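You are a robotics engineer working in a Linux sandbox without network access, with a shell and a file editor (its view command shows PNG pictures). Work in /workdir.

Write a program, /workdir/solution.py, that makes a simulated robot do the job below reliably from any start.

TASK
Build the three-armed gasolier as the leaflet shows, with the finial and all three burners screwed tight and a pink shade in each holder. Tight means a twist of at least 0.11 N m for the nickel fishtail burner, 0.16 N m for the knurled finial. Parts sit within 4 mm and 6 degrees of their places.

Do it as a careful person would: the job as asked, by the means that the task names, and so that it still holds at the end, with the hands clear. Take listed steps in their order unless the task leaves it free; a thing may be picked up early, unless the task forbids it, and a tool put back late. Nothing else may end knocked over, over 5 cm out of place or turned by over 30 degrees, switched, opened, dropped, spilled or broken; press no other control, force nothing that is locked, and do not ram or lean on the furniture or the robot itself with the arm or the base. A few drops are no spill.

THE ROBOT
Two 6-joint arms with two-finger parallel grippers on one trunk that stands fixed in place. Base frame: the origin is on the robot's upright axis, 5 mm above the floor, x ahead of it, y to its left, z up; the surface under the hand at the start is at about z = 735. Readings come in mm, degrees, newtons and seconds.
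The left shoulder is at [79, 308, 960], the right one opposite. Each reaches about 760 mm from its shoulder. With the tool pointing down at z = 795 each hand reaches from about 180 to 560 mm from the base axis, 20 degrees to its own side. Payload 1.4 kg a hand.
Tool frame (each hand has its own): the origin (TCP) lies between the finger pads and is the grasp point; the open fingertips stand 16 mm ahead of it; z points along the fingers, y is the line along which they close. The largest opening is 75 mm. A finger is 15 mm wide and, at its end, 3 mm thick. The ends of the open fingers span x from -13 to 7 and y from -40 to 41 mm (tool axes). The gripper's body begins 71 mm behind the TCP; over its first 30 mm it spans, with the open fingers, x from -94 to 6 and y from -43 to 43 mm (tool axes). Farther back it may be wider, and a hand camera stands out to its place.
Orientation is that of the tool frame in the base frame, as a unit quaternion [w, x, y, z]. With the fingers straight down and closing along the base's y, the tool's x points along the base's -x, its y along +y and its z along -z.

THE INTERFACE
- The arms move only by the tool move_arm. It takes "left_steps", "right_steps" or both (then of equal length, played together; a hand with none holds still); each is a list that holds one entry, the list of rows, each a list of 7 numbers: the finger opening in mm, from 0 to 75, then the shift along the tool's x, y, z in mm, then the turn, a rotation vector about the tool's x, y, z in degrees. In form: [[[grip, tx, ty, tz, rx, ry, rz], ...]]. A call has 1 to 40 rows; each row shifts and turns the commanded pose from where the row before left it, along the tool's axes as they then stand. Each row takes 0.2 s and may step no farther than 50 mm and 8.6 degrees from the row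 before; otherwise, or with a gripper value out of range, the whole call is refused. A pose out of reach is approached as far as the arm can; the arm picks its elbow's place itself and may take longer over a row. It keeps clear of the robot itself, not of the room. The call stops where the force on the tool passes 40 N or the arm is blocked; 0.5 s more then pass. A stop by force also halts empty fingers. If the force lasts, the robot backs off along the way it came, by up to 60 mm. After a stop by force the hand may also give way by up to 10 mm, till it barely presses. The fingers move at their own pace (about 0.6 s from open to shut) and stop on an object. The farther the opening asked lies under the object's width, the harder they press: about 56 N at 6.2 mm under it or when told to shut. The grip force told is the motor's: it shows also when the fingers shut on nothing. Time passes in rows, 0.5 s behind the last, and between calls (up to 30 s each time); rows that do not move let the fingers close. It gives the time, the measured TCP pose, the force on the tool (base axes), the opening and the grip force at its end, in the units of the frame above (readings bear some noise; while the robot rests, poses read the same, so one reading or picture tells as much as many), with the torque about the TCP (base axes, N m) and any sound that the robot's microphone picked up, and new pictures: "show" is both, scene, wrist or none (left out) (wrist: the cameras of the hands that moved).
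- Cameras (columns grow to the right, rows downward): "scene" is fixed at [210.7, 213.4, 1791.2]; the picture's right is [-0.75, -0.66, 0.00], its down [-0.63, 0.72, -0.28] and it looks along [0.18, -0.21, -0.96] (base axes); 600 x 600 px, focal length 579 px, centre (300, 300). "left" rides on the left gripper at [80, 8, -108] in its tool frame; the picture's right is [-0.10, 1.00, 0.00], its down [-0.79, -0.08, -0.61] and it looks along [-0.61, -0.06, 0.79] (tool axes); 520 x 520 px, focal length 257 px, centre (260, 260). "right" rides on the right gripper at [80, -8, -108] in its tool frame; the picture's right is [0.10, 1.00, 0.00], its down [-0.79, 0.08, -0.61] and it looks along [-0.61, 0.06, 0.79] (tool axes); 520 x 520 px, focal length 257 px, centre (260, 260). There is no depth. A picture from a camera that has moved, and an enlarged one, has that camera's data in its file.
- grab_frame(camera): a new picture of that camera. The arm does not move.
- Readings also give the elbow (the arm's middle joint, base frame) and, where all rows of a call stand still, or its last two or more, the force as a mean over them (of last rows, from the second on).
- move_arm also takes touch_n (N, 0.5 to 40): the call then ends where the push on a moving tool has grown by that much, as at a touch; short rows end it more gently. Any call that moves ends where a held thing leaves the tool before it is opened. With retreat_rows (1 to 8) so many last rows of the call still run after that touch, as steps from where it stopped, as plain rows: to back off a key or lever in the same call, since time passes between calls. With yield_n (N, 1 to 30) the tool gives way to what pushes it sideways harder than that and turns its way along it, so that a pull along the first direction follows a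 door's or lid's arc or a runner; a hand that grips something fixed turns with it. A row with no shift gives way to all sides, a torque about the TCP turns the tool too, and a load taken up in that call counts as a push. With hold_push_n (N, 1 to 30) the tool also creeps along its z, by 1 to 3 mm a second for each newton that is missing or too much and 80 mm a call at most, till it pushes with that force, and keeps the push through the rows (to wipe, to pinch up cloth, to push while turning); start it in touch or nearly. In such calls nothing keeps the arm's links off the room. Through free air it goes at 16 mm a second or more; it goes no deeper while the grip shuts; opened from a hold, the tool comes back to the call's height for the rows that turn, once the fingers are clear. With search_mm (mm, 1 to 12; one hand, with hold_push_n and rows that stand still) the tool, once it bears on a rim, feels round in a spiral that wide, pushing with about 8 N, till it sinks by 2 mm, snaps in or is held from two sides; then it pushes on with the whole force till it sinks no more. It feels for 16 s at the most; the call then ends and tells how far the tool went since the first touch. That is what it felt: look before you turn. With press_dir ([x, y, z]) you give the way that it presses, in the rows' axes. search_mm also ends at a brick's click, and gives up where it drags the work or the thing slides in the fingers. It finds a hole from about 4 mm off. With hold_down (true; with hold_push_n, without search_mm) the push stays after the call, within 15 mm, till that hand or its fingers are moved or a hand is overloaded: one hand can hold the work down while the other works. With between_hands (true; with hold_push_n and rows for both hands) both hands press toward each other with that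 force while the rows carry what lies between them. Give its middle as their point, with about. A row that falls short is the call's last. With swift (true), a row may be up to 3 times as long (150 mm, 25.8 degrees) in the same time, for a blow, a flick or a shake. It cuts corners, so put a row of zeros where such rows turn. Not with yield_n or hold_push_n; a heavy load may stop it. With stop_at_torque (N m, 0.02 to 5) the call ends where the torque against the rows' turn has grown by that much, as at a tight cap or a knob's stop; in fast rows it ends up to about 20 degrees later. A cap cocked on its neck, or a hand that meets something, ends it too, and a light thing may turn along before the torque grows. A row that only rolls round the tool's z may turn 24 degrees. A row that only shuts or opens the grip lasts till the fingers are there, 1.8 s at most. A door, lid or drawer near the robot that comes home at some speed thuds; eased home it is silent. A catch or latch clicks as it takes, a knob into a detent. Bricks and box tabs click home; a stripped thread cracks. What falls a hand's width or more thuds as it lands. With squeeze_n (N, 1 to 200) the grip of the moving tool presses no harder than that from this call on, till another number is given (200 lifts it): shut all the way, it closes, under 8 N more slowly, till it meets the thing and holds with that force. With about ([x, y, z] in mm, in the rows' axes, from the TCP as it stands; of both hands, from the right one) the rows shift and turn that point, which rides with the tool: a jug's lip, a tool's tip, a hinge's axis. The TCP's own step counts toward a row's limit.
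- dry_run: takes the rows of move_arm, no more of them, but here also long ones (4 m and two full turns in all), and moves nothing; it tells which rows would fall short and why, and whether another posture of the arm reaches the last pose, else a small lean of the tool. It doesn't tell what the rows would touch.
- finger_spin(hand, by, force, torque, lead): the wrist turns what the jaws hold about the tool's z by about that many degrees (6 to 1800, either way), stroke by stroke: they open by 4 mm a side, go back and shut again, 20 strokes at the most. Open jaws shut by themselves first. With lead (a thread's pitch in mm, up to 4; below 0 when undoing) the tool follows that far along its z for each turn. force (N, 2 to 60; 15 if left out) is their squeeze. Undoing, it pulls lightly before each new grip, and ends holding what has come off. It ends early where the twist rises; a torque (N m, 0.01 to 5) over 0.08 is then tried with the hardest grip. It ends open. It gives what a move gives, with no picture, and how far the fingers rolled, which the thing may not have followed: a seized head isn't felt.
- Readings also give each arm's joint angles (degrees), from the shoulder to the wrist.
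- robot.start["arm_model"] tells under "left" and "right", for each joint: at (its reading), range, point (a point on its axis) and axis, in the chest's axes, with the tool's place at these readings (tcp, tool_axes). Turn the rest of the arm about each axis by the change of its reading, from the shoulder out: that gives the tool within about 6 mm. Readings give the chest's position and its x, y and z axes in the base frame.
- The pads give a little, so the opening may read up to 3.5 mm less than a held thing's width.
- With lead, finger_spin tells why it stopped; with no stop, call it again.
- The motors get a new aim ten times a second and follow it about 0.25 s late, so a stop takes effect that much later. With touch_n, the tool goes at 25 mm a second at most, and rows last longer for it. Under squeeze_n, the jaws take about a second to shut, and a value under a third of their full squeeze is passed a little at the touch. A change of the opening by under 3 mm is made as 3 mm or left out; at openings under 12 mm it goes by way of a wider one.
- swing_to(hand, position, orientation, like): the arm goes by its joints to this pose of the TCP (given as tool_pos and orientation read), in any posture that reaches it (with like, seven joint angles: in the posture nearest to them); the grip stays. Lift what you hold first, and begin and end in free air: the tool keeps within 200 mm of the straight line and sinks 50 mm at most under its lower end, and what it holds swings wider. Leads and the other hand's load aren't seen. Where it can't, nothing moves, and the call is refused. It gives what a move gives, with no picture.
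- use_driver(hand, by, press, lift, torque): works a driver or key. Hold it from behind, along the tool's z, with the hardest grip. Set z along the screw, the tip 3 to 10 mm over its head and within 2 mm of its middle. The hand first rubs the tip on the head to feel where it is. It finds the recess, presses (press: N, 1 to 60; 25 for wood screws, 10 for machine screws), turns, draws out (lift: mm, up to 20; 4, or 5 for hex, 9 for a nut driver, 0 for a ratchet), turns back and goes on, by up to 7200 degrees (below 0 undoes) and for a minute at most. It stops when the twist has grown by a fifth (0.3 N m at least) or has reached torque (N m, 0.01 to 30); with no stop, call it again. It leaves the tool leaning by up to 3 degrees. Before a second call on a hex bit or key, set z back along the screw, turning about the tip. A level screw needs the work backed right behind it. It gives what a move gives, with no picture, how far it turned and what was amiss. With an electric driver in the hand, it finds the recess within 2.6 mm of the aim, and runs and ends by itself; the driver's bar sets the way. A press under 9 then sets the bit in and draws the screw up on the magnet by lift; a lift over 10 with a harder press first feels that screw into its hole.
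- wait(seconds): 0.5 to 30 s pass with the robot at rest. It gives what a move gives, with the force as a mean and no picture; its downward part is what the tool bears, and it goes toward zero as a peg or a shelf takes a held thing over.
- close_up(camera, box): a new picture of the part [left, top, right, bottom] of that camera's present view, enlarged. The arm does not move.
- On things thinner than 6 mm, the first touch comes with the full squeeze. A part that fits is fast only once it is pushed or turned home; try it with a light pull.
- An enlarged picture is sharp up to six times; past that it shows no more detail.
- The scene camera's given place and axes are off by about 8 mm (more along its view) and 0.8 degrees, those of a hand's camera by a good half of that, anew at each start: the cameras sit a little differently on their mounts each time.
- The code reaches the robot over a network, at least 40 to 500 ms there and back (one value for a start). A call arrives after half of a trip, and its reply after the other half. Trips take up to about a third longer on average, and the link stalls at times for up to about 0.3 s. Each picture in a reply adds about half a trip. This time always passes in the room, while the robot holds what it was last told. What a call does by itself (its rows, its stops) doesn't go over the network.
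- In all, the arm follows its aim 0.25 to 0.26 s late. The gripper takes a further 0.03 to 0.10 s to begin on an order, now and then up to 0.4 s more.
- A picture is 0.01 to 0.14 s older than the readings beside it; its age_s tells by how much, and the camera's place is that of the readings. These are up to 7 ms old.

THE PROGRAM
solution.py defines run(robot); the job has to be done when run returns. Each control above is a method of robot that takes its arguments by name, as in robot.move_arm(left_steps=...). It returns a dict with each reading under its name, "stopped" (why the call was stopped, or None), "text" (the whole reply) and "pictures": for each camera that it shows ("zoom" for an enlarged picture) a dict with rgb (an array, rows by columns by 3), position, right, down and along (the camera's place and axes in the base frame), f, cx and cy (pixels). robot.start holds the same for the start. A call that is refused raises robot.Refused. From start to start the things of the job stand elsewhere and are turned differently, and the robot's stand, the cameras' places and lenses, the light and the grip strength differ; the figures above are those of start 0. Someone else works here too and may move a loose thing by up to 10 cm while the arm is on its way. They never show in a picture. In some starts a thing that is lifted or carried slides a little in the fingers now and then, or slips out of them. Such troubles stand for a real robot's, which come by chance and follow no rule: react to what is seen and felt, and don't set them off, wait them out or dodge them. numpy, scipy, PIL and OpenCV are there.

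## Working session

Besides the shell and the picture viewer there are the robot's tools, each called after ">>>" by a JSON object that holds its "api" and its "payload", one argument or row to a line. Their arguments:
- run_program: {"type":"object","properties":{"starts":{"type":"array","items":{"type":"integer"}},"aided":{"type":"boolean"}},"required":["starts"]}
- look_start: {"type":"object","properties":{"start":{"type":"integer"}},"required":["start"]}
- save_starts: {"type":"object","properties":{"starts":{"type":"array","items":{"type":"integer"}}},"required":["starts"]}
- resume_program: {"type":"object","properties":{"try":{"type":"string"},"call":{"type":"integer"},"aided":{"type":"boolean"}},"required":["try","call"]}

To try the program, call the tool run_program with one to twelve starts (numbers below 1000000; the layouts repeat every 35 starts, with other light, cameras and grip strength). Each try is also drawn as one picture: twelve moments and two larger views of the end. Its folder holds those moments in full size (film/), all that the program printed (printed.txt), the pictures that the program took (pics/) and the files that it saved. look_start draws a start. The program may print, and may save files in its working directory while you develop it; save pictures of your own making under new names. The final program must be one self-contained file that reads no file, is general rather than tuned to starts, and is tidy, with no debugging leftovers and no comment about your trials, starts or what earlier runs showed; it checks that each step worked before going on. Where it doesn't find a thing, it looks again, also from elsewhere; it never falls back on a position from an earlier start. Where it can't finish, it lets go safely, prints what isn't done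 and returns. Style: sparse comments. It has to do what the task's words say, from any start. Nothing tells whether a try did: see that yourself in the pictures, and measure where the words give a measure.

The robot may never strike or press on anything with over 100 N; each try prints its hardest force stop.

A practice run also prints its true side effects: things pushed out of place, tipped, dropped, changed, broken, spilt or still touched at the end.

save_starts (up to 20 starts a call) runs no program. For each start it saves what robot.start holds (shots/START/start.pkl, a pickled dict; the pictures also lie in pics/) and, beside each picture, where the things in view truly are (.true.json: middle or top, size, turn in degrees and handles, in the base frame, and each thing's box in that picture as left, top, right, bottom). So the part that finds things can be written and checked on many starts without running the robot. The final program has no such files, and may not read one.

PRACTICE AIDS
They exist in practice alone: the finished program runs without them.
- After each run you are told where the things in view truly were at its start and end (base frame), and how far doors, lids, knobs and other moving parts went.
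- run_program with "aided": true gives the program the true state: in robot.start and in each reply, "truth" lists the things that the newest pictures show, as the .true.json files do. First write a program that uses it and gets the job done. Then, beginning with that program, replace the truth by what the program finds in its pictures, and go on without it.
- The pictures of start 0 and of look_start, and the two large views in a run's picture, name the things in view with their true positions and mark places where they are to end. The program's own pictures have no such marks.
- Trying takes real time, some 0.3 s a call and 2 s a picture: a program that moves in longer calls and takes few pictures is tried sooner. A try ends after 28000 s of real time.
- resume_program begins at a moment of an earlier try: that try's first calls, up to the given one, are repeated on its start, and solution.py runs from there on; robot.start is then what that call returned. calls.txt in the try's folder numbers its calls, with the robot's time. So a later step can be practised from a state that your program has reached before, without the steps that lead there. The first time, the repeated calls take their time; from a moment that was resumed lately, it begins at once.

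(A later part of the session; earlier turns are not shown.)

```bash
cd /workdir && sed -n 380,740p src/world.py
```

```text
                best = match.max(), pose(rot([0, 0, yaw]), grid.reshape(-1, 3)[match.argmax()] - BOARD_TOP * UP)
        if best[1] is not None:
            for kind, x, y, sd in (('board', 0, -1, 15), ('rack', 0, 1, 15), ('leaflet', 210, 0, 25)):
                local = inv(self.table.T) @ best[1] @ pose(None, (x, y * BOARDS_APART / 2, 0))
                self.add(Thing(kind, local, self.table), (sd, sd, 0.2, 0.05, 0.05, sd / 5))
        return best[1] is not None


class View:
    """One picture, with the camera that took it."""

    def __init__(self, world, camera, picture):
        self.world, self.camera, self.picture = world, camera, picture

    def depth(self, thing):
        return max(apply(inv(self.camera.T), thing.place)[2], 300 if thing.kind in FIXTURES else 80)

    def unhidden(self, points, things):
        shown = self.picture.shows(apply(inv(self.camera.T), points))
        shown[shown] = self.world.in_sight(self.camera.place, points[shown], things)
        return shown

    def edges(self, thing, others, most):
        edges = thing.shape.edges(apply(inv(thing.T), self.camera.place))
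        edges = edges[self.picture.shows(apply(inv(self.camera.T) @ thing.T, edges[:, :3]))]
        edges = edges[::len(edges) // most + 1]
        return edges[self.unhidden(apply(thing.T, edges[:, :3] + 0.45 * edges[:, 6:9]), others + [thing])]

    def share(self, thing, others):
        """How much of a thing is in view, and how much of that looks like it."""
        points = apply(thing.T, thing.shape.skin(thing.shape.radius / 4))
        points = points[self.unhidden(points, others)]
        if not len(points):
            return 0.0, 0.0
        level = self.picture.at(NET_SCALE * self.depth(thing))
        return (len(points) / len(thing.shape.skin(thing.shape.radius / 4)),
                level.read(level.mask(thing.kind), apply(inv(self.camera.T), points)).mean())

    def worth(self, thing, others):
        return min(self.picture.f / self.depth(thing), 3) * self.share(thing, others)[0] ** 2

    def align(self, thing, edges, C):
        """Searches among the poses that C allows for the one whose outline suits the picture best."""
        M, depth, rng = inv(self.camera.T) @ thing.T, self.depth(thing), np.random.default_rng(0)
        picture, level = self.picture.at(min(self.picture.f, 2 * depth)), self.picture.at(NET_SCALE * depth)
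        _, n, G = picture.project_edges(M, edges)
        lever, outline = edges[:, :3] - thing.centre, edges[:, 9] > 0
        J, stiffness = np.hstack([G, np.radians(np.cross(lever, G))]), np.linalg.inv(C)
        mean, spread = np.zeros(6), 1.7 * C
        for _ in range(9):
            pixels = np.sqrt(((J @ spread) * J).sum(1).mean())
            if pixels < 0.8:
                break
            blur = 1.2 * 2 ** np.clip(np.round(np.log2(pixels / 2.4)), 0, 4)
            steps = mean + rng.normal(size=(200, 6)) @ np.linalg.cholesky(spread).T
            X = apply(M, lever @ rot(-steps[:, 3:]) + thing.centre + steps[:, None, :3])
            score = picture.agreement(picture.pixels(X), n, blur).mean(1) if blur < 6 else 0
            if thing.kind != 'finger':
                mask = cv2.GaussianBlur(level.mask(thing.kind), (0, 0), blur * level.f / picture.f / 4)
                X = X[:, outline]
                out = np.insert(n[outline], 2, 0, 1) * X[..., 2:] * (blur / picture.f + 2 / level.f)
                score = score + 0.5 * (level.read(mask, X - out) - level.read(mask, X + out)).mean(1)
            best = steps[np.argsort(0.002 * ((steps @ stiffness) * steps).sum(1) - score)[:22]]
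            mean, spread = best.mean(0), 0.2 * spread + 0.8 * (best - mean).T @ (best - mean) / len(best)
        return mean

    def fit(self, thing, C, others):
        """Fits a thing's edges to the picture, from where it is thought to be with covariance C."""
        start, depth, C = thing.T, self.depth(thing), C + 0.01 * np.eye(6)
        trial, picture = copy(thing), self.picture.at(min(self.picture.f, 3.2 * depth))
        trial.local, trial.parent = start, None
        edges = self.edges(trial, others, 300)
        if edges[:, 9].sum() < 12:
            return None
        if thing.kind not in FIXTURES:
            trial.correct(self.align(trial, edges, C))
        for reach in (60, 45, 30, 20, 14, 2.2, 1.6, 1.4) if thing.kind in FIXTURES else (4, 3, 2.2, 1.6, 1.4):
            if reach in (30, 4, 2.2):
                edges = self.edges(trial, others, 700)
            if edges[:, 9].sum() < 12:
                return None
            level = self.picture.at(NET_SCALE * depth) if reach > 4 else picture
            u, n, G = level.project_edges(inv(self.camera.T) @ trial.T, edges)
            if reach > 4:
                misses, sure = level.mask_edges(thing.kind, u, n, reach)
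                sure *= edges[:, 9] * (edges[:, 2] < (10 if thing.kind == 'rack' else np.inf)) / (4 + (20 * misses / reach) ** 2)
            else:
                misses, sure = level.nearest_edges(u, n, reach)
            length = np.linalg.norm(np.diff(u, axis=0), axis=1)
            weight = np.sqrt(sure * min(0.5, np.median(length) / 8))
            J = np.hstack([G, np.radians(np.cross(edges[:, :3] - thing.centre, G))]) * weight[:, None]
            T, moved = trial.T, step_to(thing.centre, inv(start) @ trial.T)
            trial.correct(np.linalg.solve(C @ J.T @ J + np.eye(6), C @ J.T @ (weight * misses) - moved))
        Q, L = np.linalg.qr(J)
        return Fit(T, L, Q.T @ (weight * misses), np.average(sure * (np.abs(misses) < 1.2), weights=0.3 + edges[:, 9]),
                   self.share(trial, others)[1] if thing.kind in COUNT else 1.0)

    def noise(self, thing, fit):
        """The noise of a fit, allowing for faults of the part's model."""
        depth, size = self.depth(thing), min(0.6 * thing.shape.radius, 80)
        way, fault = unit(apply(inv(thing.T), self.camera.place) - thing.centre), 0.1 + 0.15 * depth / self.picture.f
        fault *= 2 if thing.kind not in COUNT else max(1, 30 * depth / self.picture.f / thing.shape.radius)
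        floor = fault ** 2 * block_diag(np.eye(3) + np.outer(way, way) * (0.6 * depth / size) ** 2,
                                        np.eye(3) * np.degrees(1 / size) ** 2)
        return (np.eye(6) + fit.weight @ floor @ fit.weight.T) * max(1, 0.36 / max(fit.edges, 0.1)) ** 4

    def use(self, thing, fit, gate=30):
        misses = fit.rest + fit.weight @ step_to(thing.centre, inv(thing.T) @ fit.T)
        H = fit.weight @ self.world.jacobian(thing, self.camera)
        return self.world.update(H, misses, self.noise(thing, fit), gate)

    def rate(self, kind, poses, others, slide):
        """How well the silhouette of each pose covers the net's mask, after sliding it by up to so many mm."""
        shape, eye = SHAPES[kind], inv(self.camera.T)
        middle = apply(eye @ poses[0], shape.middle)
        level, across = self.picture.at(NET_SCALE * middle[2]), turning(UP, unit(middle)).T[:2]
        square = lambda n: (np.indices((n, n)).reshape(2, -1).T / (n - 1) * 2 - 1) @ across
        grid, slides = middle + 1.1 * shape.radius * square(36 if kind == 'arm' else 22), slide * square(11)
        back = np.linalg.inv(eye @ poses)
        ways, starts = unit(grid) @ back[:, :3, :3].transpose(0, 2, 1), np.repeat(back[:, None, :3, 3], len(grid), 1)
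        far = shape.hit(starts.reshape(-1, 3), ways.reshape(-1, 3), np.inf).reshape(len(poses), -1, 1)
        met = np.isfinite(far)
        model = part_coordinates(kind, starts + ways * np.where(met, far, 0)) * met
        X = grid + slides[:, None]
        wide = middle + (1.1 * shape.radius + slide) * square(30)
        free = self.unhidden(apply(self.camera.T, wide), others)[cKDTree(wide).query(X)[1]]
        share = level.read(level.mask(kind), X) * free
        told = np.stack([level.read(cells, X) for cells in level.cells[-2:]], -1)
        gain = 2 * share - 0.9 * free - 0.1 - 0.5 * share * (told ** 2).sum(2)
        score = (met[..., 0] @ gain.T - 0.5 * (model ** 2).sum(2) @ share.T
                 + model.reshape(len(poses), -1) @ (told * share[..., None]).reshape(len(slides), -1).T)
        area = AREAS[kind] / np.sum((grid[1] - grid[0]) ** 2)
        return score.max(1) / area, slides[score.argmax(1)] @ self.camera.T[:3, :3].T

    def merit(self, kind, fit, others):
        return fit.edges + 0.5 * self.rate(kind, fit.T[None], others, 0)[0][0]

    def resting_poses(self, kind, way):
        shape, eye, world = SHAPES[kind], self.camera.place, self.world
        for R in rest_turns(kind):
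            height = R[2] @ shape.middle - (shape.corners @ R[2]).min()
            at = lambda z: eye + way * (z + height - eye[2]) / way[2]
            place = at(world.level if kind == 'stand' else world.ground(at(world.level + 5)[None])[0])
            yaws = range(0, 120, 15) if kind == 'stand' else range(0, 360, 10) if kind == 'arm' else range(0, 360, 20)
            for yaw in yaws[:1 if abs(R[2, 2]) > 0.9999 and kind != 'stand' else None]:
                yield pose(rot([0, 0, yaw]) @ R, place)

    def search(self, kind, way, others, slide, place=None):
        """The best fit, with its merit, for a part that lies on the table along a ray, or is turned anyhow at a place."""
        lying, found, tried = place is None, [(0.0, NO_FIT)], []
        poses = list(self.resting_poses(kind, way)) if lying else [pose(R, place) for R in EVERY_WAY]
        poses = np.array(poses) @ pose(None, -SHAPES[kind].middle)
        scores, slides = self.rate(kind, poses, others, slide)
        for i in np.argsort(-scores):
            T = pose(None, slides[i]) @ poses[i]
            if scores[i] < max(0.08, 0.6 * scores.max()) or len(tried) > 3:
                break
            if kind != 'stand':
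                if any(np.abs((T - other)[:3, :3] * [kind == 'arm', 0, 1]).max() < 0.6 for other in tried):
                    continue
                tried.append(T)
            R, tilt = np.kron(np.eye(2), T[:3, :3]), 1.5 if kind == 'stand' else 9
            C = block_diag(6 * np.eye(3) + 30 * np.outer(way, way) / way[2] ** (2 * lying), np.diag([tilt, tilt, 7]) ** 2)
            fit = self.fit(Thing(kind, T), R.T @ C @ R, others)
            if fit and fit.share > (0.3 if fit.edges > 0.45 else 0.45) and (not lying or self.world.supported(kind, fit.T)):
                found.append((self.merit(kind, fit, others), fit))
        return max(found, key=lambda pair: pair[0])

    def adopt(self, thing, fit):
        """Takes a fit as a fresh start for a thing."""
        world, T, parent = self.world, thing.nearest(fit.T), thing.parent
        fit = fit._replace(T=T, weight=fit.weight @ np.kron(np.eye(2), fit.T[:3, :3].T @ T[:3, :3]))
        world.put(thing, parent, inv(parent.T) @ T if parent else T, [7 if parent else 30] * 3 + [10, 10, 10 * thing.keyed])
        self.use(thing, fit, np.inf)
        corners = apply(thing.T, thing.shape.corners)
        under = world.ground(corners) - world.level
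        if not parent and corners[:, 2].min() < world.level + 30:
            world.rest_on(thing, (under.min() + under.max()) / 2, 3 + under.std())
        thing.searches, thing.best_scale, thing.match = 1, self.worth(thing, world.besides(thing)), fit.edges
        return True

    def leeway(self, thing):
        turn = 80 / thing.shape.radius
        return self.world.covariance(thing, self.camera) + np.diag([0.7, 0.7, 0.7, turn, turn, turn * thing.keyed]) ** 2

    def track_fixture(self, thing):
        world, scale = self.world, self.picture.f / self.depth(thing)
        if scale > 0.45 and self.picture.size / scale > 280:
            fit = self.fit(thing, self.leeway(thing) + np.diag([8, 8, 0, 0, 0, 2]) ** 2, world.besides(thing))
            if fit and fit.edges > 0.25 and not self.use(thing, fit, 20) and fit.edges > 0.35:
                world.loosen(thing, (6, 6, 0, 0, 0, 1.5))
                world.doubt(self.camera, 0.05)
                self.use(thing, fit, 60)

    def refit(self, thing, others):
        """Fits a held part that may have slid, or a mounted one that may have been pushed."""
        world, tilt = self.world, min(120 / thing.shape.radius, 4.5)
        J = 3 * world.jacobian(thing)[:, world.slots[world.one('stand')]] * STAND_SHIFT
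        wide = thing.sliding() if thing.held else np.diag([2, 2, 2, tilt, tilt, 1.5 * thing.keyed]) ** 2 + J @ J.T
        return self.fit(thing, self.leeway(thing) + wide, others)

    def accept(self, thing, fit, others, trusted):
        """Takes a fit in. One that is at odds with what is known counts only where it is trusted."""
        world, turn = self.world, 160 / thing.shape.radius
        if self.use(thing, fit, 12):
            return True
        firm = self.fit(thing, world.covariance(thing, self.camera) + np.diag([0.1, 0.1, 0.1, 0, 0, 0]), others)
        if firm and firm.edges > fit.edges - 0.04:
            self.use(thing, firm, 20)
            return True
        if not trusted:
            return False
        if thing.held:
            world.slide(thing, min(1, 0.25 + np.linalg.norm(apply(fit.T, thing.centre) - thing.place) / 4))
        else:
            world.loosen(thing, (2, 2, 2, turn, turn, 3 * thing.keyed))
            if thing.parent:
                world.jolt(2)
        world.doubt(self.camera, 0.03)
        thing.settled = False
        return self.use(thing, fit)

    def track(self, thing):
        """Finds a known thing again. Tells whether it is there; None where the picture cannot say."""
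        world, kind, scale = self.world, thing.kind, self.picture.f / self.depth(thing)
        others, way = world.besides(thing), unit(thing.place - self.camera.place)
        shown, share = self.share(thing, others)
        if shown < (0.1 if kind == 'stand' else 0.25) or scale * thing.shape.radius < 11:
            return None
        scale = min(scale, 3) * shown ** (1 if thing.held else 2)
        fit = self.fit(thing, self.leeway(thing), others) or NO_FIT
        alike = fit.share > 0.25 if thing.parent else fit.share > 0.45 and world.supported(kind, fit.T)
        if thing.parent and (thing.held or shown > 0.4) and scale > 0.6 and (not alike or fit.edges < 0.4):
            rival = self.refit(thing, others)
            if rival and rival.edges > max(0.4, fit.edges + 0.1):
                fit, alike = rival, True
        fair = shown > 0.4 and scale > min(1.0, 0.7 * thing.best_scale)
        doubted = not alike or fit.edges < 0.3 or thing.searches < 3 or scale > 1.3 * thing.best_scale
        if not thing.parent and fair and shown > 0.6 and doubted and way[2] < -0.2:
            merit, rival = self.search(kind, way, others, 12)
            thing.searches, thing.best_scale = thing.searches + 1, max(thing.best_scale, scale)
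            if rival.edges > np.clip(thing.match - 0.08, 0.25, 0.42) and merit > (alike and self.merit(kind, fit, others) + 0.07):
                return self.adopt(thing, rival)
        if kind in ROUND and fair and scale > 1 and fit.edges < 0.36:
            if thing.held or (kind in SCREWED if thing.parent else world.leans(kind, thing.T)):
                rival = self.search(kind, way, others, 10, thing.place)[1]
                if rival.edges > max(0.47, fit.edges + 0.2):
                    return self.adopt(thing, rival)
        if alike and fit.edges > 0.15 or fit.edges > 0.4:
            if self.accept(thing, fit, others, alike and fit.edges > 0.36 and (thing.held or fair)):
                thing.match = max(fit.edges, thing.match - 0.07) if fair else thing.match
                return True
        thing.match -= 0.1 * fair
        return False if shown > 0.5 and share < 0.3 and not alike else None

    def landing(self, kind, way, things):
        """Where the middle of a part that came along a ray would be stopped by one of these things."""
        eye = self.camera.place
        points = eye + np.outer(np.arange(60, (self.world.level + 10 - eye[2]) / min(way[2], -0.1), 4), way)
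        gaps = np.min([t.shape.distance(apply(inv(t.T), points)) for t in things], 0)
        near = np.flatnonzero(gaps < SHAPES[kind].radius / 2)
        return points[near[0]] if len(near) else None

    def discover(self, kind):
        """Explains patches of a kind's mask that no known thing covers, by new or moved parts."""
        world, eye, R = self.world, self.camera.place, self.camera.T[:3, :3]
        dip = max(0.3, -(R @ self.picture.rays(np.full(2, self.picture.size / 2)))[2])
        level = self.picture.at(NET_SCALE * (eye[2] - world.level) / dip)
        rows, columns = np.nonzero(level.mask(kind) > 0.5)
        ways = level.rays(4.0 * np.column_stack([columns, rows]) + 1.5) @ R.T
        far = (eye[2] - world.level - 12) / np.maximum(-ways[:, 2], 0.01)
        points = eye + ways * far[:, None]
        known = [t for t in world.all('leaflet', 'nipple', *COUNT) if t.parent or t.seen == world.looks]
        anywhere = kind in world.fallen and kind in ROUND and world.lacking(kind)
        covering = [t for t in known if t.kind in (kind, 'leaflet') or not anywhere]
        left = np.zeros(level.mask(kind).shape, np.uint8)
        left[rows, columns] = 2 - (world.in_sight(eye, points + 60 * ways, covering) & world.at_work(points))
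        left = ((left == 1) & (cv2.dilate(left, None) == 1)).astype(np.uint8)
        patches = (cv2.connectedComponents(cv2.dilate(left, None))[1] * left)[rows, columns]
        areas = np.bincount(patches, (4 * far / level.f) ** 2 * (ways @ R[:, 2]) ** 3 * (patches > 0), 1)
        for patch in np.argsort(-areas)[:4]:
            own = patches == patch
            if areas[patch] < 0.3 * AREAS[kind]:
                break
            way = unit(ways[own].mean(0))
            if self.picture.f / far[own].mean() / (way @ R[:, 2]) * SHAPES[kind].radius < 12 or way[2] > -0.2:
                continue
            slide = SHAPES[kind].radius * (0.3 if 0.7 < areas[patch] / AREAS[kind] < 1.4 else 0.6)
            merit, fit = self.search(kind, way, known + world.all('rack'), slide)
            place = self.landing(kind, way, known + world.all(*BOARDS)) if anywhere and fit.edges < 0.45 else None
            if place is not None:
                rival = self.search(kind, way, known, slide, place)
                if rival[1].edges > max(0.42, fit.edges + 0.1) and world.supported(kind, rival[1].T):
                    merit, fit = rival
            if merit > 0.45 and fit.edges > 0.22:
                self.enter(kind, fit, merit)
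                return True
            world.hints.append((kind, points[own].mean(0) if place is None else place))
        return False

    def enter(self, kind, fit, merit):
        world, thing = self.world, Thing(kind, fit.T)
        apart = lambda t: np.linalg.norm(t.place - thing.place)
        unseen = [t for t in world.all(kind) if not t.parent and t.seen < world.looks
                  and (apart(t) < 25 or t.missed > t.seen and apart(t) < 150 or kind == 'stand')]
        worth, thing = self.worth(thing, []), min(unseen, key=apart) if unseen else world.add(thing, np.zeros(6))
        if thing.missed > thing.seen or worth > 0.7 * thing.best_scale:
            self.adopt(thing, fit)
        thing.seen, thing.belief = world.looks, max(merit, thing.belief)
        if kind == 'stand' and not unseen:
            world.things.append(Thing('nipple', np.eye(4), thing))

    def find_nipple(self):
        world, stand = self.world, self.world.one('stand')
        points = apply(stand.T, [72 * S[:3, 0] + 12 * UP for S in SOCKETS])
        level = self.picture.at(NET_SCALE * self.depth(stand))
        share = level.read(level.mask('stand'), apply(inv(self.camera.T), points))
        world.nipple_votes += (share - 0.15) * self.unhidden(points, world.all(*COUNT))
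        world.one('nipple').local = pose(SOCKETS[world.nipple_votes.argmax()][:3, :3])

    def find_fingers(self):
        """The fingers' outlines tell how the camera sits on its hand."""
        hand = self.camera.parent
        for shape, T in hand.solids(np.eye(4))[1:]:
            finger = Node(T, hand, (-10, 0, -10))
            finger.kind, finger.shape = 'finger', shape
            fit = self.fit(finger, self.world.covariance(finger, self.camera), [])
            if fit and fit.edges > 0.35:
                self.use(finger, fit._replace(weight=fit.weight / 4, rest=fit.rest / 4))

    def study(self):
        """Brings the world up to date with this picture."""
        world = self.world
        for thing in sorted(world.all(*FIXTURES), key=lambda t: np.linalg.norm(t.place - self.camera.place)):
            self.track_fixture(thing)
        for kind in COUNT:
            for thing in sorted(world.all(kind), key=self.depth):
                there = self.track(thing)
                if there:
                    thing.seen, thing.belief = world.looks, min(thing.belief + 0.5, 2.0)
                elif there is False:
                    thing.missed, thing.belief = world.looks, thing.belief - 1.1
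            if kind == 'stand' and not any(t.seen > t.missed for t in world.all(kind)):
                self.discover(kind)
        for kind in tuple(COUNT)[1:]:
            for _ in range(COUNT[kind] - sum(bool(t.parent) or t.seen == world.looks for t in world.all(kind))):
                if not self.discover(kind):
                    break
        for thing in world.loose() + world.all('stand'):
            doubled = any(np.linalg.norm(t.place - thing.place) < 14 and (t.seen, t.belief) >= (thing.seen, thing.belief)
                          for t in world.all(*COUNT) if t is not thing)
            surplus = thing.belief < 1.3 and thing.seen < world.looks - 12 and not world.lacking(thing.kind)
            if (thing.belief < 0 or doubled or surplus) and thing.kind != 'stand':
                world.remove(thing)
            elif thing.seen == world.looks and not thing.settled and thing.searches > 1:
                world.settle(thing)
        if world.one('stand') and world.one('stand').seen == world.looks:
            self.find_nipple()
```

```bash
cd /workdir && cat src/parts.py && cat src/dev.py && cat src/full.py src/e13.py && cat l.sh m.sh t.sh v.sh
```

```text
# ---- The parts and the gripper, in mm. Each part has its origin at the middle of its underside.

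SOCKET_OUT, SOCKET_FLOOR, SOCKET_TOP, ROD_TOP = 20.0, 67.1, 91.1, 133.6
STUD_OUT, STUD_FLOOR, STUD_TOP, BLOCK_TOP = 84.65, 42.2, 55.1, 38.7
HOLDER_FLOOR, COVER_TOP, BOARD_TOP, BOARDS_APART = 3.05, 14.9, 9.0, 571.0
SOCKETS = [pose(rot([0, 0, a])) @ pose(None, (SOCKET_OUT, 0, SOCKET_FLOOR)) for a in (0, 120, 240)]
COUNT = {'stand': 1, 'arm': 3, 'cover': 1, 'finial': 1, 'holder': 3, 'burner': 3, 'shade': 3}


def stand_solids():
    solids = [Lathe([0, 0, 62.2, 0, 62, 4.7, 51.1, 12.3, 30, 15, 30.1, 17.8, 16, 22, 11, 25, 15, 30.6, 16.8, 37.5,
                     15.2, 44.6, 10.5, 50.9, 23.5, 59, 31.8, 60.9, 31.9, 67, 12.3, 67, 12.5, 91, 2.75, 91.1,
                     2.7, 132.2, 1.7, ROD_TOP, 0, ROD_TOP], spacing=1.5)]
    depth = SOCKET_TOP - SOCKET_FLOOR
    for T in SOCKETS:
        solids += [Hull(slab((9.5, 9.5, 0), (9.5, 9.5, depth), T=T), 1.5),
                   Hull(slab((6.3, 6.3, depth), (5.2, 5.2, depth - 1.4), T=T), 1.5, hollow=True),
                   Hull(slab((5.2, 5.2, 0), (5.2, 5.2, depth - 1.4), T=T), 1.5, hollow=True)]
    return solids


def board_solids():
    return [Hull(slab((145, 135, 0), (145, 135, BOARD_TOP - 0.4)), 8),
            Hull(slab((140.2, 130.2, 1), (140.2, 130.2, BOARD_TOP)), 8)]


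RACK_SOCKETS = Shape([Hull(slab((12.1, 12.1, 8), (12.1, 12.1, 27.2), T=pose(None, (x, 50, 0))), 2.5)
                      for x in (-95, -25, 45)])
SHAPES = {
    'stand': Shape(stand_solids()),
    'nipple': Shape([Hull(slab((18, 5, 4), (18, 5, 15), T=pose(None, (64, 0, 0))), np.inf)]),
    'arm': Shape([
        Lathe([0, 29.5, 5.2, 30, 9, 35.9, 10.75, 38, 11.05, STUD_FLOOR, 3.85, 42.5, 3.9, 52.6, 2.95, STUD_TOP,
               0, STUD_TOP], STUD_OUT),
        Hull(slab((7.27, 7.27, 24), (7.27, 7.27, BLOCK_TOP))),
        Hull(slab((4.2, 4.2, 0), (4.97, 4.97, 0.7), (4.97, 4.97, 25))),
        Tube([7, 31.4, 28, 31.55, 33.1, 30.05, 37.1, 26.55, 46.6, 12.55, 50.5, 9.3, 55.6, 7.75, 72.8, 7.9,
              78.8, 9.6, 83.3, 14.25, 84.8, 19.85, 84.8, 30], 4.35)]),
    'cover': Shape([Lathe([3.2, 0, 28.9, 0, 29, 8.15, 22.6, 12.3, 10.4, 14.3, 3.15, COVER_TOP])]),
    'finial': Shape([Lathe([0, 10, 3.1, 10, 3.2, 1.15, 4.3, 0, 8.95, 0, 12, 3, 12, 13.05, 5.85, 16.05, 7.95, 21,
                            5.85, 27.2, 1.45, 34, 0, 34], spacing=1.0)]),
    'holder': Shape([Lathe([5.15, 0, 22, 0, 24.25, 2.6, 25.55, 15.15, 22.8, 15.25, 21.65, 13.4, 21.7, HOLDER_FLOOR,
                            4.15, HOLDER_FLOOR])]),
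    'burner': Shape([Lathe([0, 10, 4.15, 10, 4.25, 1.15, 5.3, 0, 8.55, 0, 9.2, 11.8, 9.9, 16.3, 9.85, 24.8, 9.65, 27,
                            4.5, 29.2, 4.05, 35.2, 2.65, 37.05, 0, 37.05], spacing=1.0)]),
    'shade': Shape([Lathe([18.6, 0, 19.8, 0, 20.95, 0.9, 21.1, 14.4, 24.95, 20.4, 28.45, 31.9, 28.5, 44.4, 26.15, 55.5,
                           26.4, 63.8, 29.05, 68.2, 26.45, 68.2, 24.2, 62.4, 23.55, 54.7, 25.7, 43, 25.7, 32,
                           22.5, 20.5, 18.6, 13.9])]),
    'board': Shape(board_solids()),
    'rack': Shape(board_solids() + RACK_SOCKETS.solids),
    'leaflet': Shape([Hull([(x + d, y, z) for x, z in ((0, 0), (148, 265)) for y in (-210, 210) for d in (0, 3)], 8),
                      Hull([(x, y, z) for x, z in ((3, 0), (193, 0), (120, 205)) for y in (-170, 170)], np.inf)]),
}

# Sections of a finger: z, then its span in x, then its span in y from the gripping face.
FINGER_SECTIONS = [(15.5, -5.5, 5.8, 0.05, 2.9), (-9.6, -28, 6.2, 0.6, 7), (-26, -48, 6.9, 1.2, 12.7),
                   (-41, -69, 7.4, 1, 18.8), (-46, -94, 7.4, 1, 20.7), (-60, -94, 7.4, 1, 24)]


def finger_shape(side):
    rings = [[(x, side * y, s[0]) for x in s[1:3] for y in s[3:]] for s in FINGER_SECTIONS]
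    return Shape([Hull(a + b, 1.0 if i < 3 else 6.0) for i, (a, b) in enumerate(zip(rings, rings[1:]))])


def camera_mount(hand):
    s = SIDE[hand]
    return pose(rot([0, 0, 5.7 * s]) @ rot([0, -37.6, 0]) @ rot([0, 0, 90]), (80, 8 * s, -108))


def palm_shape(hand):
    y = 8 * SIDE[hand]
    return Shape([Hull(slab((51, 44, -56), (51, 44, -77), T=pose(None, (-44, 0, 0))), 6),
                  Lathe([0, -197, 30, -197, 30, -75, 0, -75], -44, 6),
                  Hull(slab((11, 14, -75), (11, 14, -104), T=pose(None, (-84, 0, 0))), 6),
                  Hull(slab((11, 11, -21), (11, 11, 1), T=camera_mount(hand)), 6),
                  Hull([(x, y * (x > 0) + a, b - 117) for x in (-16, 80) for a in (-4, 4) for b in (-4, 4)], 6)])


FINGERS = {side: finger_shape(side) for side in (1, -1)}
PALMS = {hand: palm_shape(hand) for hand in HANDS}


def crate(x, y, z):
    return Shape([Hull([(a, b, c) for a in x for b in y for c in z], np.inf)])


PLATE = crate((-137, 163), (-440, 440), (800, 859))
TRUNK = [crate((-150, 180), (-457, 457), (788, 874)), crate((-75, 15), (-45, 45), (859, 1800))] + [
    crate((0, 128), (232 * s, 368 * s), (859, 990)) for s in (1, -1)]
# What else stands on the table, and the wall, counted from midway between the two boards.
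TABLE_EDGE = -190.0
FURNITURE = [crate((-900, 900), (-700, -622), (0, 900)), crate((98, 265), (430, 600), (0, 25)),
             crate((108, 255), (442, 590), (0, 230)), crate((312, 480), (418, 600), (0, 260)),
             crate((310, 480), (-590, -420), (0, 30)), crate((345, 440), (-590, -455), (0, 330))]


@lru_cache(None)
def gripper_balls(hand):
    """Balls that cover a gripper with some room to spare: centre, radius, and the finger that each rides on."""
    balls, sections = [], np.array(FINGER_SECTIONS)[::-1].T
    for z in (14, 10, 4.5, -2, -9.6, -18, -28, -40, -54):
        back, front, inner, outer = (np.interp(z, sections[0], row) for row in sections[1:])
        r = (outer - inner) / 2
        balls += [(x, s * (inner + r), z, r + 0.03 * (14 - z), s) for s in (1, -1)
                  for x in np.linspace(back + 0.8 * r, front - 0.8 * r, 3 if z > 0 else 5)]
    balls += [(x, y, -67, 17, 0) for x in (-83, -57, -31, -5) for y in (-32, 0, 32)]
    balls += [(-44, 0, z, 36, 0) for z in (-100, -135, -170, -185)] + [(-82, 0, -92, 21, 0)]
    balls += [(x, 0.1 * x * SIDE[hand], -117, 12, 0) for x in (5, 25, 45, 65)]
    return np.array(balls + [(*apply(camera_mount(hand), (0, 0, -10)), 23, 0)])


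def link_balls(hand, points, axes):
    """Centres and radii of balls that cover an arm, from its joint points and axes."""
    _, shoulder, elbow, knuckle, wrist, _ = np.moveaxis(points, -2, 0)
    ahead = SIDE[hand] * axes[..., 4, :]
    balls = [(shoulder + (elbow - shoulder) * t, 48) for t in np.linspace(0, 1, 7)]
    balls += [(elbow + (knuckle - elbow) * t + np.cross(axes[..., 1, :], unit(knuckle - elbow)) * 48 * (1 - t), 42)
              for t in np.linspace(0.1, 1, 7)]
    balls += [(wrist + 68 * ahead, 43), ((wrist + knuckle) / 2 + 35 * ahead, 38)]
    return np.stack([b[0] for b in balls], -2), np.array([b[1] for b in balls], float)


# ---- development only
import time, pickle, os, sys, traceback, functools
np.set_printoptions(precision=1, suppress=True, linewidth=220)
cv2.setNumThreads(0)
_D = dict(n=0, f=None, rig=None, depth=0, truth=[], views=[], clock=0.0, rec=[])


def log(*a):
    if _D['f'] is None: _D['f'] = open('log.txt', 'w')
    print('%4d %5.0f %s' % (_D['n'], _D['clock'], '  ' * _D['depth']), *a, file=_D['f'], flush=True)


def brief(x):
    if isinstance(x, Hand): return x.name
    if isinstance(x, Node): return '%s%s' % (getattr(x, 'kind', ''), x.place.round())
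    if isinstance(x, np.ndarray) and x.shape == (4, 4): return '%s/%.0f' % (x[:3, 3], np.degrees(np.arccos(min(1, abs(x[2, 2])))))
    if isinstance(x, Grasp): return 'g(%d,%.0f,%.1f)' % (x.angle, x.width, x.cost)
    if isinstance(x, (list, tuple)): return '(' + ' '.join(map(brief, x)) + ')'
    if isinstance(x, float): return '%.2f' % x
    return str(x)


def traced(f):
    @functools.wraps(f)
    def g(*a, **k):
        log(f.__name__, *map(brief, a[1:3] if f.__name__ in ('next_step',) else () if f.__name__ == 'stand_site' else a[1:]), *['%s=%s' % (n, brief(v)) for n, v in k.items()]); _D['depth'] += 1
        try:
            r = f(*a, **k)
            if r is not None: log('->', brief(r))
            return r
        except Trouble as e:
            log('TROUBLE', e); raise
        finally: _D['depth'] -= 1
    return g


class Spy:
    def __init__(self, robot): self.r, self.start, self.Refused = robot, robot.start, robot.Refused
    def __getattr__(self, name):
        def f(**k):
            _D['n'] += 1; r = getattr(self.r, name)(**k); _D['clock'] = r.get('clock', _D['clock']); _D['truth'] = r.get('truth', _D['truth'])
            if name == 'finger_spin': log(k, ' | '.join(l for l in r['text'].split('\n') if not l.startswith(('right', 'left', 'chest'))), r[k['hand'] + '_width'])
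            elif r['stopped']: log('STOPPED', r['stopped'])
            for l in r['text'].split('\n') if name in ('move_arm', 'swing_to') else ():
                if l and not l.startswith(('right', 'left', 'chest', 'clock')) and not r['stopped']:
                    key = ''.join(c for c in l if not c.isdigit()); _D[key] = _D.get(key, 0) + 1
                    if _D[key] < 12: log('TEXT', l)
            return r
        return f


def overlay(view):
    im = (255 * (view.picture.rgb / 255) ** .7).astype('u1'); W = view.world; eye = view.camera.place
    for t in W.things:
        X = apply(inv(view.camera.T), t.place)
        if t.kind in FIXTURES or not view.picture.shows(X) and t.kind != 'stand': continue
        e = view.edges(t, [], 250)
        for u in view.picture.pixels(apply(inv(view.camera.T) @ t.T, e[:, :3])):
            cv2.circle(im, tuple(np.round(u * 16).astype(int)), 12, (0, 255, 0) if t.seen == W.looks else (255, 0, 0) if t.missed == W.looks else (0, 255, 255), -1, cv2.LINE_AA, 4)
    return im


_study = View.study
def _study2(self, *a, **k):
    W = self.world; name = next(n for n, c in W.cameras.items() if c is self.camera); before = {t: t.place for t in W.things}; t0 = time.process_time()
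    os.makedirs('v', exist_ok=True); pickle.dump((W, name, a, k, cv2.imencode('.jpg', self.picture.rgb, [cv2.IMWRITE_JPEG_QUALITY, 97, cv2.IMWRITE_JPEG_SAMPLING_FACTOR, 0x111111])[1], self.picture.f, self.picture.centre, _D['truth']), open('v/%04d.pkl' % _D['n'], 'wb'))
    _study(self, *a, **k); t0 = time.process_time() - t0
    cv2.imwrite('v/%04d.jpg' % _D['n'], overlay(self)[..., ::-1])
    mark = lambda t: t.kind[:3] + ('-' if t.missed == W.looks else '+new' if t not in before else '(%.0f)' % np.linalg.norm(t.place - before[t]) if np.linalg.norm(t.place - before[t]) > 1.5 else '')
    log('.', name, 'x%.1f' % (self.picture.f / (579 if name == 'scene' else 257)), '%.1fs' % t0, *[mark(t) for t in W.things if W.looks in (t.seen, t.missed)], *['gone:' + t.kind for t in before if t not in W.things])
View.study = _study2


class _Tr(dict):
    def __repr__(s): return '<%.0f %.0f %.0f y%.0f t%.0f>' % (*s['centre'], s['yaw'], s['tilt'])


def truth_of(kind, near):
    c = [t for t in _D['truth'] if t['name'].endswith(kind) and np.linalg.norm(t['centre'] - near) < 60]
    return _Tr(min(c, key=lambda t: np.linalg.norm(t['centre'] - near))) if c else None


def report(W):
    for t in W.things:
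        if t.kind in COUNT:
            u = truth_of(t.kind, t.place)
            log('   ', t.kind, t.place, 'tilt %.0f b %.1f s %.1f' % (np.degrees(np.arccos(min(1, t.T[2, 2]))), t.belief, t.best_scale), u and (t.place - u['centre'], u['tilt']))


def save(rig, name):
    r, rig.robot = rig.robot, None
    L = rig.__dict__.pop('lenses', None); rig.lenses = {k: Picture(np.zeros((p.size, 1, 3), 'u1'), p.f, p.centre) for k, p in L.items()}
    pickle.dump((rig, _D['n']), open(name, 'wb')); rig.robot = r


def setup(robot, cls):
    sys.modules.setdefault(__name__, type(sys)('m')).__dict__.update({k: v for k, v in globals().items() if isinstance(v, type)})
    for c in cls.__mro__[:-1]:
        for n, f in list(vars(c).items()):
            if callable(f) and n not in ('__init__', 'reading', 'call', 'play', 'look', 'inspect', 'scan', 'offset', 'tool_for', 'others', 'ghosts', 'reserved', 'seat_for', 'plan', 'in_the_way', 'tries', 'advance', 'room_for', 'mount', 'work_on', 'build'): setattr(c, n, traced(f))
    for n in ('next_step', 'stand_site'): globals()[n] = traced(globals()[n])
    return Spy(robot)


Shape.__reduce__ = lambda self: (_ShapeOf, (next(k for k, v in SHAPES.items() if v is self),))
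class _ShapeOf:
    def __new__(cls, k): return SHAPES[k]


def resume(robot, name):
    robot = setup(robot, Job)
    class U(pickle.Unpickler):
        def find_class(s, m, n): return globals()[n] if m.startswith('<') else super().find_class(m, n)
    g, _D['n'] = U(open('/workdir/runs/' + name, 'rb')).load(); g.robot = robot
    return g


_run = run
def run(robot):
    try: _run(setup(robot, Job))
    except Exception: log(traceback.format_exc()); print('EXC', traceback.format_exc()[-400:])
    log('cpu', time.process_time())

def run(robot):
    g = resume(robot, '025_start156/s574.pkl'); call = g.call
    def call2(control, **k):
        if control == 'move_arm':
            print('DRY', robot.dry_run(**{a: b for a, b in k.items() if a.endswith('steps')})['text'][:700])
        r = call(control, **k); print([l for l in g.reply['text'].split('\n') if not l.startswith(('right_', 'left_', 'chest'))], g.reply['left_joint angles'], step_to(np.zeros(3), inv(g.hands[0].aim) @ g.reading(g.hands[0])))
        if _D['n'] > 575: raise KeyError
        return r
    g.call = call2; play = g.play
    def play2(h, joints, *a, **k): print(np.array(joints)[::3].round()); return play(h, joints, *a, **k)
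    g.play = play2
    with suppress(KeyError): g.work_on(next(s for s in g.seats if not s.done))
# l.sh RUN [width]: condensed log
grep -vE "^ *[0-9]+ +[0-9]+ +(\. |glide|set_grip|feel|travel|park|check_on|-> True|reach_for|take |carry|-> \([0-9[]|next_step|pick |let_go|set_down|insert |-> [0-9]|rise|settle|roll|regrip|verify|start_thread|tighten|screw|-> \((left|right)|free_hand|recover|off )" runs/$1/log.txt | sed -E 's/np.float64\(([-0-9]*\.[0-9]?)[0-9e-]*\)/\1/g; s/ +/ /g; s/\. / /g; s/\.\]/]/g' | uniq | cut -c1-${2:-150}
# m.sh RUN : moves and troubles only
grep -E " (move|move_stand|TROUBLE|take_stock|put_aside|tighten|SAG|STOPPED) ?" runs/$1/log.txt | sed -E 's/ +/ /g; s/\. / /g; s/\.\]/]/g; s/\.[0-9]+//g; s/\) [a-z]+\[.*$/)/; s/\[ /[/g' | awk '{$2="";print}' | uniq | cut -c1-${2:-100}
# t.sh RUN from to : raw log between calls
awk -v a=$2 -v b=$3 '$1>=a && $1<=b' runs/$1/log.txt | grep -vE " (glide|feel|off|set_grip|next_step|free_hand|recover|park|make_way|reserved|-> \[\[) ?" | sed -E 's/np.float64\(([-0-9]*\.[0-9]?)[0-9e-]*\)/\1/g; s/ +/ /g; s/\. / /g; s/\.\]/]/g' | awk '{$2="";print}' | uniq | cut -c1-${4:-130}
# v.sh RUN cols size n...
r=$1; c=$2; s=$3; shift 3; python mont.py $c $s $(for n in "$@"; do printf "runs/$r/v/%04d.jpg " $n; done)
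```

```bash
cd /workdir && awk '$1>=292 && $1<=420' runs/027_start185/log.txt | sed -E 's/np.float64\(([-0-9]*\.[0-9]?)[0-9e-]*\)/\1/g; s/ +/ /g' | cut -c1-150 | head -150
```

```text
 292 497 peck [ 2.1 -16. 1.1] [-0.2, -0.2, -0.4]
 292 497 glide left [399.7 -22.3 844. ]/10 0.60 False 2.50 8 0.00
 293 500 home [ 0.1 -0.1 0.4] [0.7, -1.9, 0.8]
 293 500 -> 34.50
 293 500 let_go left arm[360. -39. 831.] 34.50 stand[419. -14. 803.]
 293 500 set_grip left 34.50
 294 501 rise left
 294 501 glide left [399.8 -22.1 886.9]/10 0.50 speed=4 rows=1 weight=0.00
 295 504 verify arm[400. -22. 804.]
 296 504 . left x2.0 0.4s sta arm arm arm
 297 504 . scene x6.2 0.6s sta arm sha sha arm arm bur
 297 504 SEATED arm [0.3 0.8 2.3] True <367 -43 827 y-157 t2>
 297 504 -> True
 297 504 next_step cover[758. 325. 742.] cover[419. -14. 842.]
 297 504 unblock cover[758. 325. 742.]
 297 504 -> False
 297 504 fetch cover[758. 325. 742.]
 297 504 awkward [(68.2, array([ 0.6, -1. , -0.2, -0.9, 0.1, -0. , -0.2, -0. ]))]
 297 504 awkward [(0.4, array([-0.7, -0. , 0.1, 0.7, 0. , -0.7, -0. , -0. ]))]
 297 504 drag cover[758. 325. 742.] left (0.04 [748. 329.7 766.3]/44 0 [-0. -0. 1.])
 297 504 reach_for left cover[758. 325. 742.] [748. 329.7 766.3]/44 0 [-0. -0. 1.]
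 297 504 make_way left [748. 329.7 766.3]/44
 297 504 park right [748. 329.7 766.3]/44
 297 504 travel left [747.4 329.6 806.3]/44 0
 299 528 check_on left cover[758. 325. 742.]
 300 528 . left x1.0 0.3s cov
 301 528 . left x2.8 0.1s cov
 302 528 . scene x8.5 0.1s cov
 302 528 -> True
 302 528 glide left [747.4 329.5 794.3]/44 rows=6
 303 532 glide left [747.8 329.6 766.3]/44 0.60 speed=4 rows=7
 305 536 . left x2.3 0.1s cov(2)
 305 536 glide left [746.7 328.4 767.6]/45 0.65 speed=4 rows=7
 307 538 . left x2.2 0.1s cov
 307 538 glide left [747.1 329. 767.4]/45 0.65 speed=4 rows=7
 309 541 . left x2.3 0.1s cov
 309 541 glide left [747.5 329.1 763.8]/45 0.60 False 1.50 6 -5.50
 310 544 glide left [698.5 319.1 763.8]/45 0.55 False 2 2
 311 550 rise left
 311 550 glide left [694. 326.5 789.3]/45 0.50 speed=4 rows=1 weight=0.00
 312 553 check_on left cover[709. 315. 743.]
 313 553 . left x1.0 0.4s cov
 314 553 . left x2.4 0.1s cov
 315 553 . right x6.1 0.1s cov-
 316 553 . scene x8.5 0.1s cov
 316 553 -> True
 316 553 -> True
 316 553 next_step cover[709. 315. 743.] cover[419. -14. 842.]
 316 553 -> (left g(45,58,1.5) [418.7 -14. 842.3]/0 True 7.94)
 316 553 move cover[709. 315. 743.] (left g(45,58,1.5) [418.7 -14. 842.3]/0 True 7.94) cover[419. -14. 842.]
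 316 553 pick cover[709. 315. 743.] left g(45,58,1.5) (2.04 [699.6 315.2 751.4]/45 75.00 [0. 0. 1.])
 316 553 take left cover[709. 315. 743.] g(45,58,1.5) (2.04 [699.6 315.2 751.4]/45 75.00 [0. 0. 1.])
 316 553 reach_for left cover[709. 315. 743.] [699.6 315.2 751.4]/45 75.00 [0. 0. 1.]
 316 553 make_way left [699.6 315.2 751.4]/45
 316 553 park right [699.6 315.2 751.4]/45
 316 553 travel left [699.6 315.2 791.4]/45 75.00
 317 559 set_grip left 75.00
 318 560 check_on left cover[709. 315. 743.]
 319 560 . left x1.0 0.4s cov
 320 560 . left x2.3 0.1s cov
 321 560 . right x6.1 0.1s cov-
 322 560 . scene x8.5 0.1s gone:cover
 322 560 TROUBLE the cover is not where it was
 322 560 TROUBLE the cover is not where it was
 322 560 TROUBLE the cover is not where it was
 322 560 TROUBLE the cover is not where it was
 322 560 TROUBLE the cover is not where it was
 322 560 recover
 322 560 free_hand left
 322 560 free_hand right
 322 560 take_stock
 323 560 . scene x2.4 0.6s sha arm hol(2)
 324 560 . scene x2.8 0.4s sha
 325 560 . scene x2.7 0.9s sta arm hol sha sha sha bur fin arm arm bur hol(2)
 326 560 . scene x4.4 0.6s sta arm sha sha sha bur arm arm bur
 327 560 . scene x4.4 0.4s sta arm hol sha sha arm
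 328 560 . left x1.0 0.2s
 329 560 . right x1.3 0.4s sha bur arm
 330 560 . right x1.3 0.5s sta sha arm arm
 330 560 make_way right
 330 560 park left None
 330 560 face left [418.5 -13.9 853.3] 457.81 <function Rig.park.<locals>.cost at 0x7fe7901d3740> 170
 330 560 travel left [328.2 343.1 908.8]/57 75
 331 571 face right [ 359.5 -427.3 755.5] 270 height=170
 331 571 travel right [ 395.5 -442. 906.3]/11 75
 333 573 . right x1.5 0.5s sta hol sha sha bur hol
 334 573 . right x1.2 0.4s sta hol sha sha bur hol
 335 573 . right x1.3 0.6s sta arm hol sha sha bur arm arm hol
 335 573 make_way left
 335 573 park right None
 335 573 face right [418.7 -13.9 853.3] 438.64 <function Rig.park.<locals>.cost at 0x7fe790004900> 170
 335 573 travel right [ 475.3 -342.5 934.6]/72 75
 336 578 face left [391.9 91.7 755.5] 270 height=170
 336 578 travel left [441.7 80.5 909.1]/17 75
 338 581 . left x1.3 0.5s sta arm arm bur hol(5)
 339 581 . left x1.3 0.5s sta arm arm bur hol
 340 581 . left x1.9 0.3s arm arm
 341 581 . left x1.6 0.3s arm hol
 341 581 make_way left
 341 581 park right None
 341 581 face left [416.8 490.9 755.5] 270 height=170
 341 581 travel left [423.5 511.4 906.5]/14 75
 343 587 . left x1.4 0.1s
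 344 587 . left x1.3 0.2s
 345 587 . left x1.0 0.2s
 345 587 make_way right
 345 587 park left None
 345 587 face left [418.7 -13.8 853.2] 457.84 <function Rig.park.<locals>.cost at 0x7fe7901b7740> 170
 345 587 travel left [346.5 339.3 914.9]/54 75
 346 590 face right [746.2 -10.6 755.5] 270 height=170
 346 590 travel right [662.5 -12.3 952.8]/58 75
 348 594 . right x1.5 0.2s
 349 594 . right x1.6 0.4s sta arm bur
 350 594 . right x1.3 0.2s
 350 594 make_way left
 350 594 park right None
 350 594 face right [418.7 -13.8 853.2] 438.69 <function Rig.park.<locals>.cost at 0x7fe7901b4180> 170
 350 594 travel right [ 360. -338.6 950.2]/67 75
 351 599 face left [756.2 149.1 755.5] 270 height=170
 351 599 travel left [684.1 163.1 912.8]/60 75
 353 605 . left x1.3 0.3s sha sha
 353 605 make_way left
 353 605 park right None
 353 605 face left [366.9 333.7 755.5] 270 height=170
 353 605 travel left [445.3 337. 913.3]/10 75
 355 609 . left x1.4 0.4s arm fin bur hol
 356 609 . left x1.9 0.4s hol cov+new
 357 609 . left x1.1 0.4s arm fin bur hol
 358 609 . left x1.7 0.4s fin bur hol
 359 609 . left x2.2 0.4s arm bur hol
 360 609 . left x5.3 0.2s cov(5)
 361 609 . right x6.1 0.2s arm cov
 362 609 . scene x8.5 0.2s cov
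 362 609 next_step cover[755. 325. 742.] cover[419. -14. 842.]
 362 609 unblock cover[755. 325. 742.]
 362 609 -> False
 362 609 fetch cover[755. 325. 742.]
 362 609 awkward [(59.3, array([ 0.8, -1. , -0.1, 0.9, 0.1, 0. , -0.1, -0.2]))]
 362 609 awkward [(0.3, array([-0.7, -0. , 0.1, 0.7, 0. , 0. , -0. , -0. ]))]
 362 609 drag cover[755. 325. 742.] left (0.02 [744.4 329.7 766.8]/43 0 [-0. -0. 1.])
 362 609 reach_for left cover[755. 325. 742.] [744.4 329.7 766.8]/43 0 [-0. -0. 1.]
 362 609 make_way left [744.4 329.7 766.8]/43
 362 609 park right [744.4 329.7 766.8]/43
 362 609 travel left [744.3 328.1 806.8]/43 0
 363 631 check_on left cover[755. 325. 742.]
 364 631 . left x1.0 0.2s cov
 365 631 . left x2.8 0.1s cov
 366 631 . right x6.1 0.2s arm cov
 367 631 . scene x8.5 0.1s cov
 367 631 -> True
```

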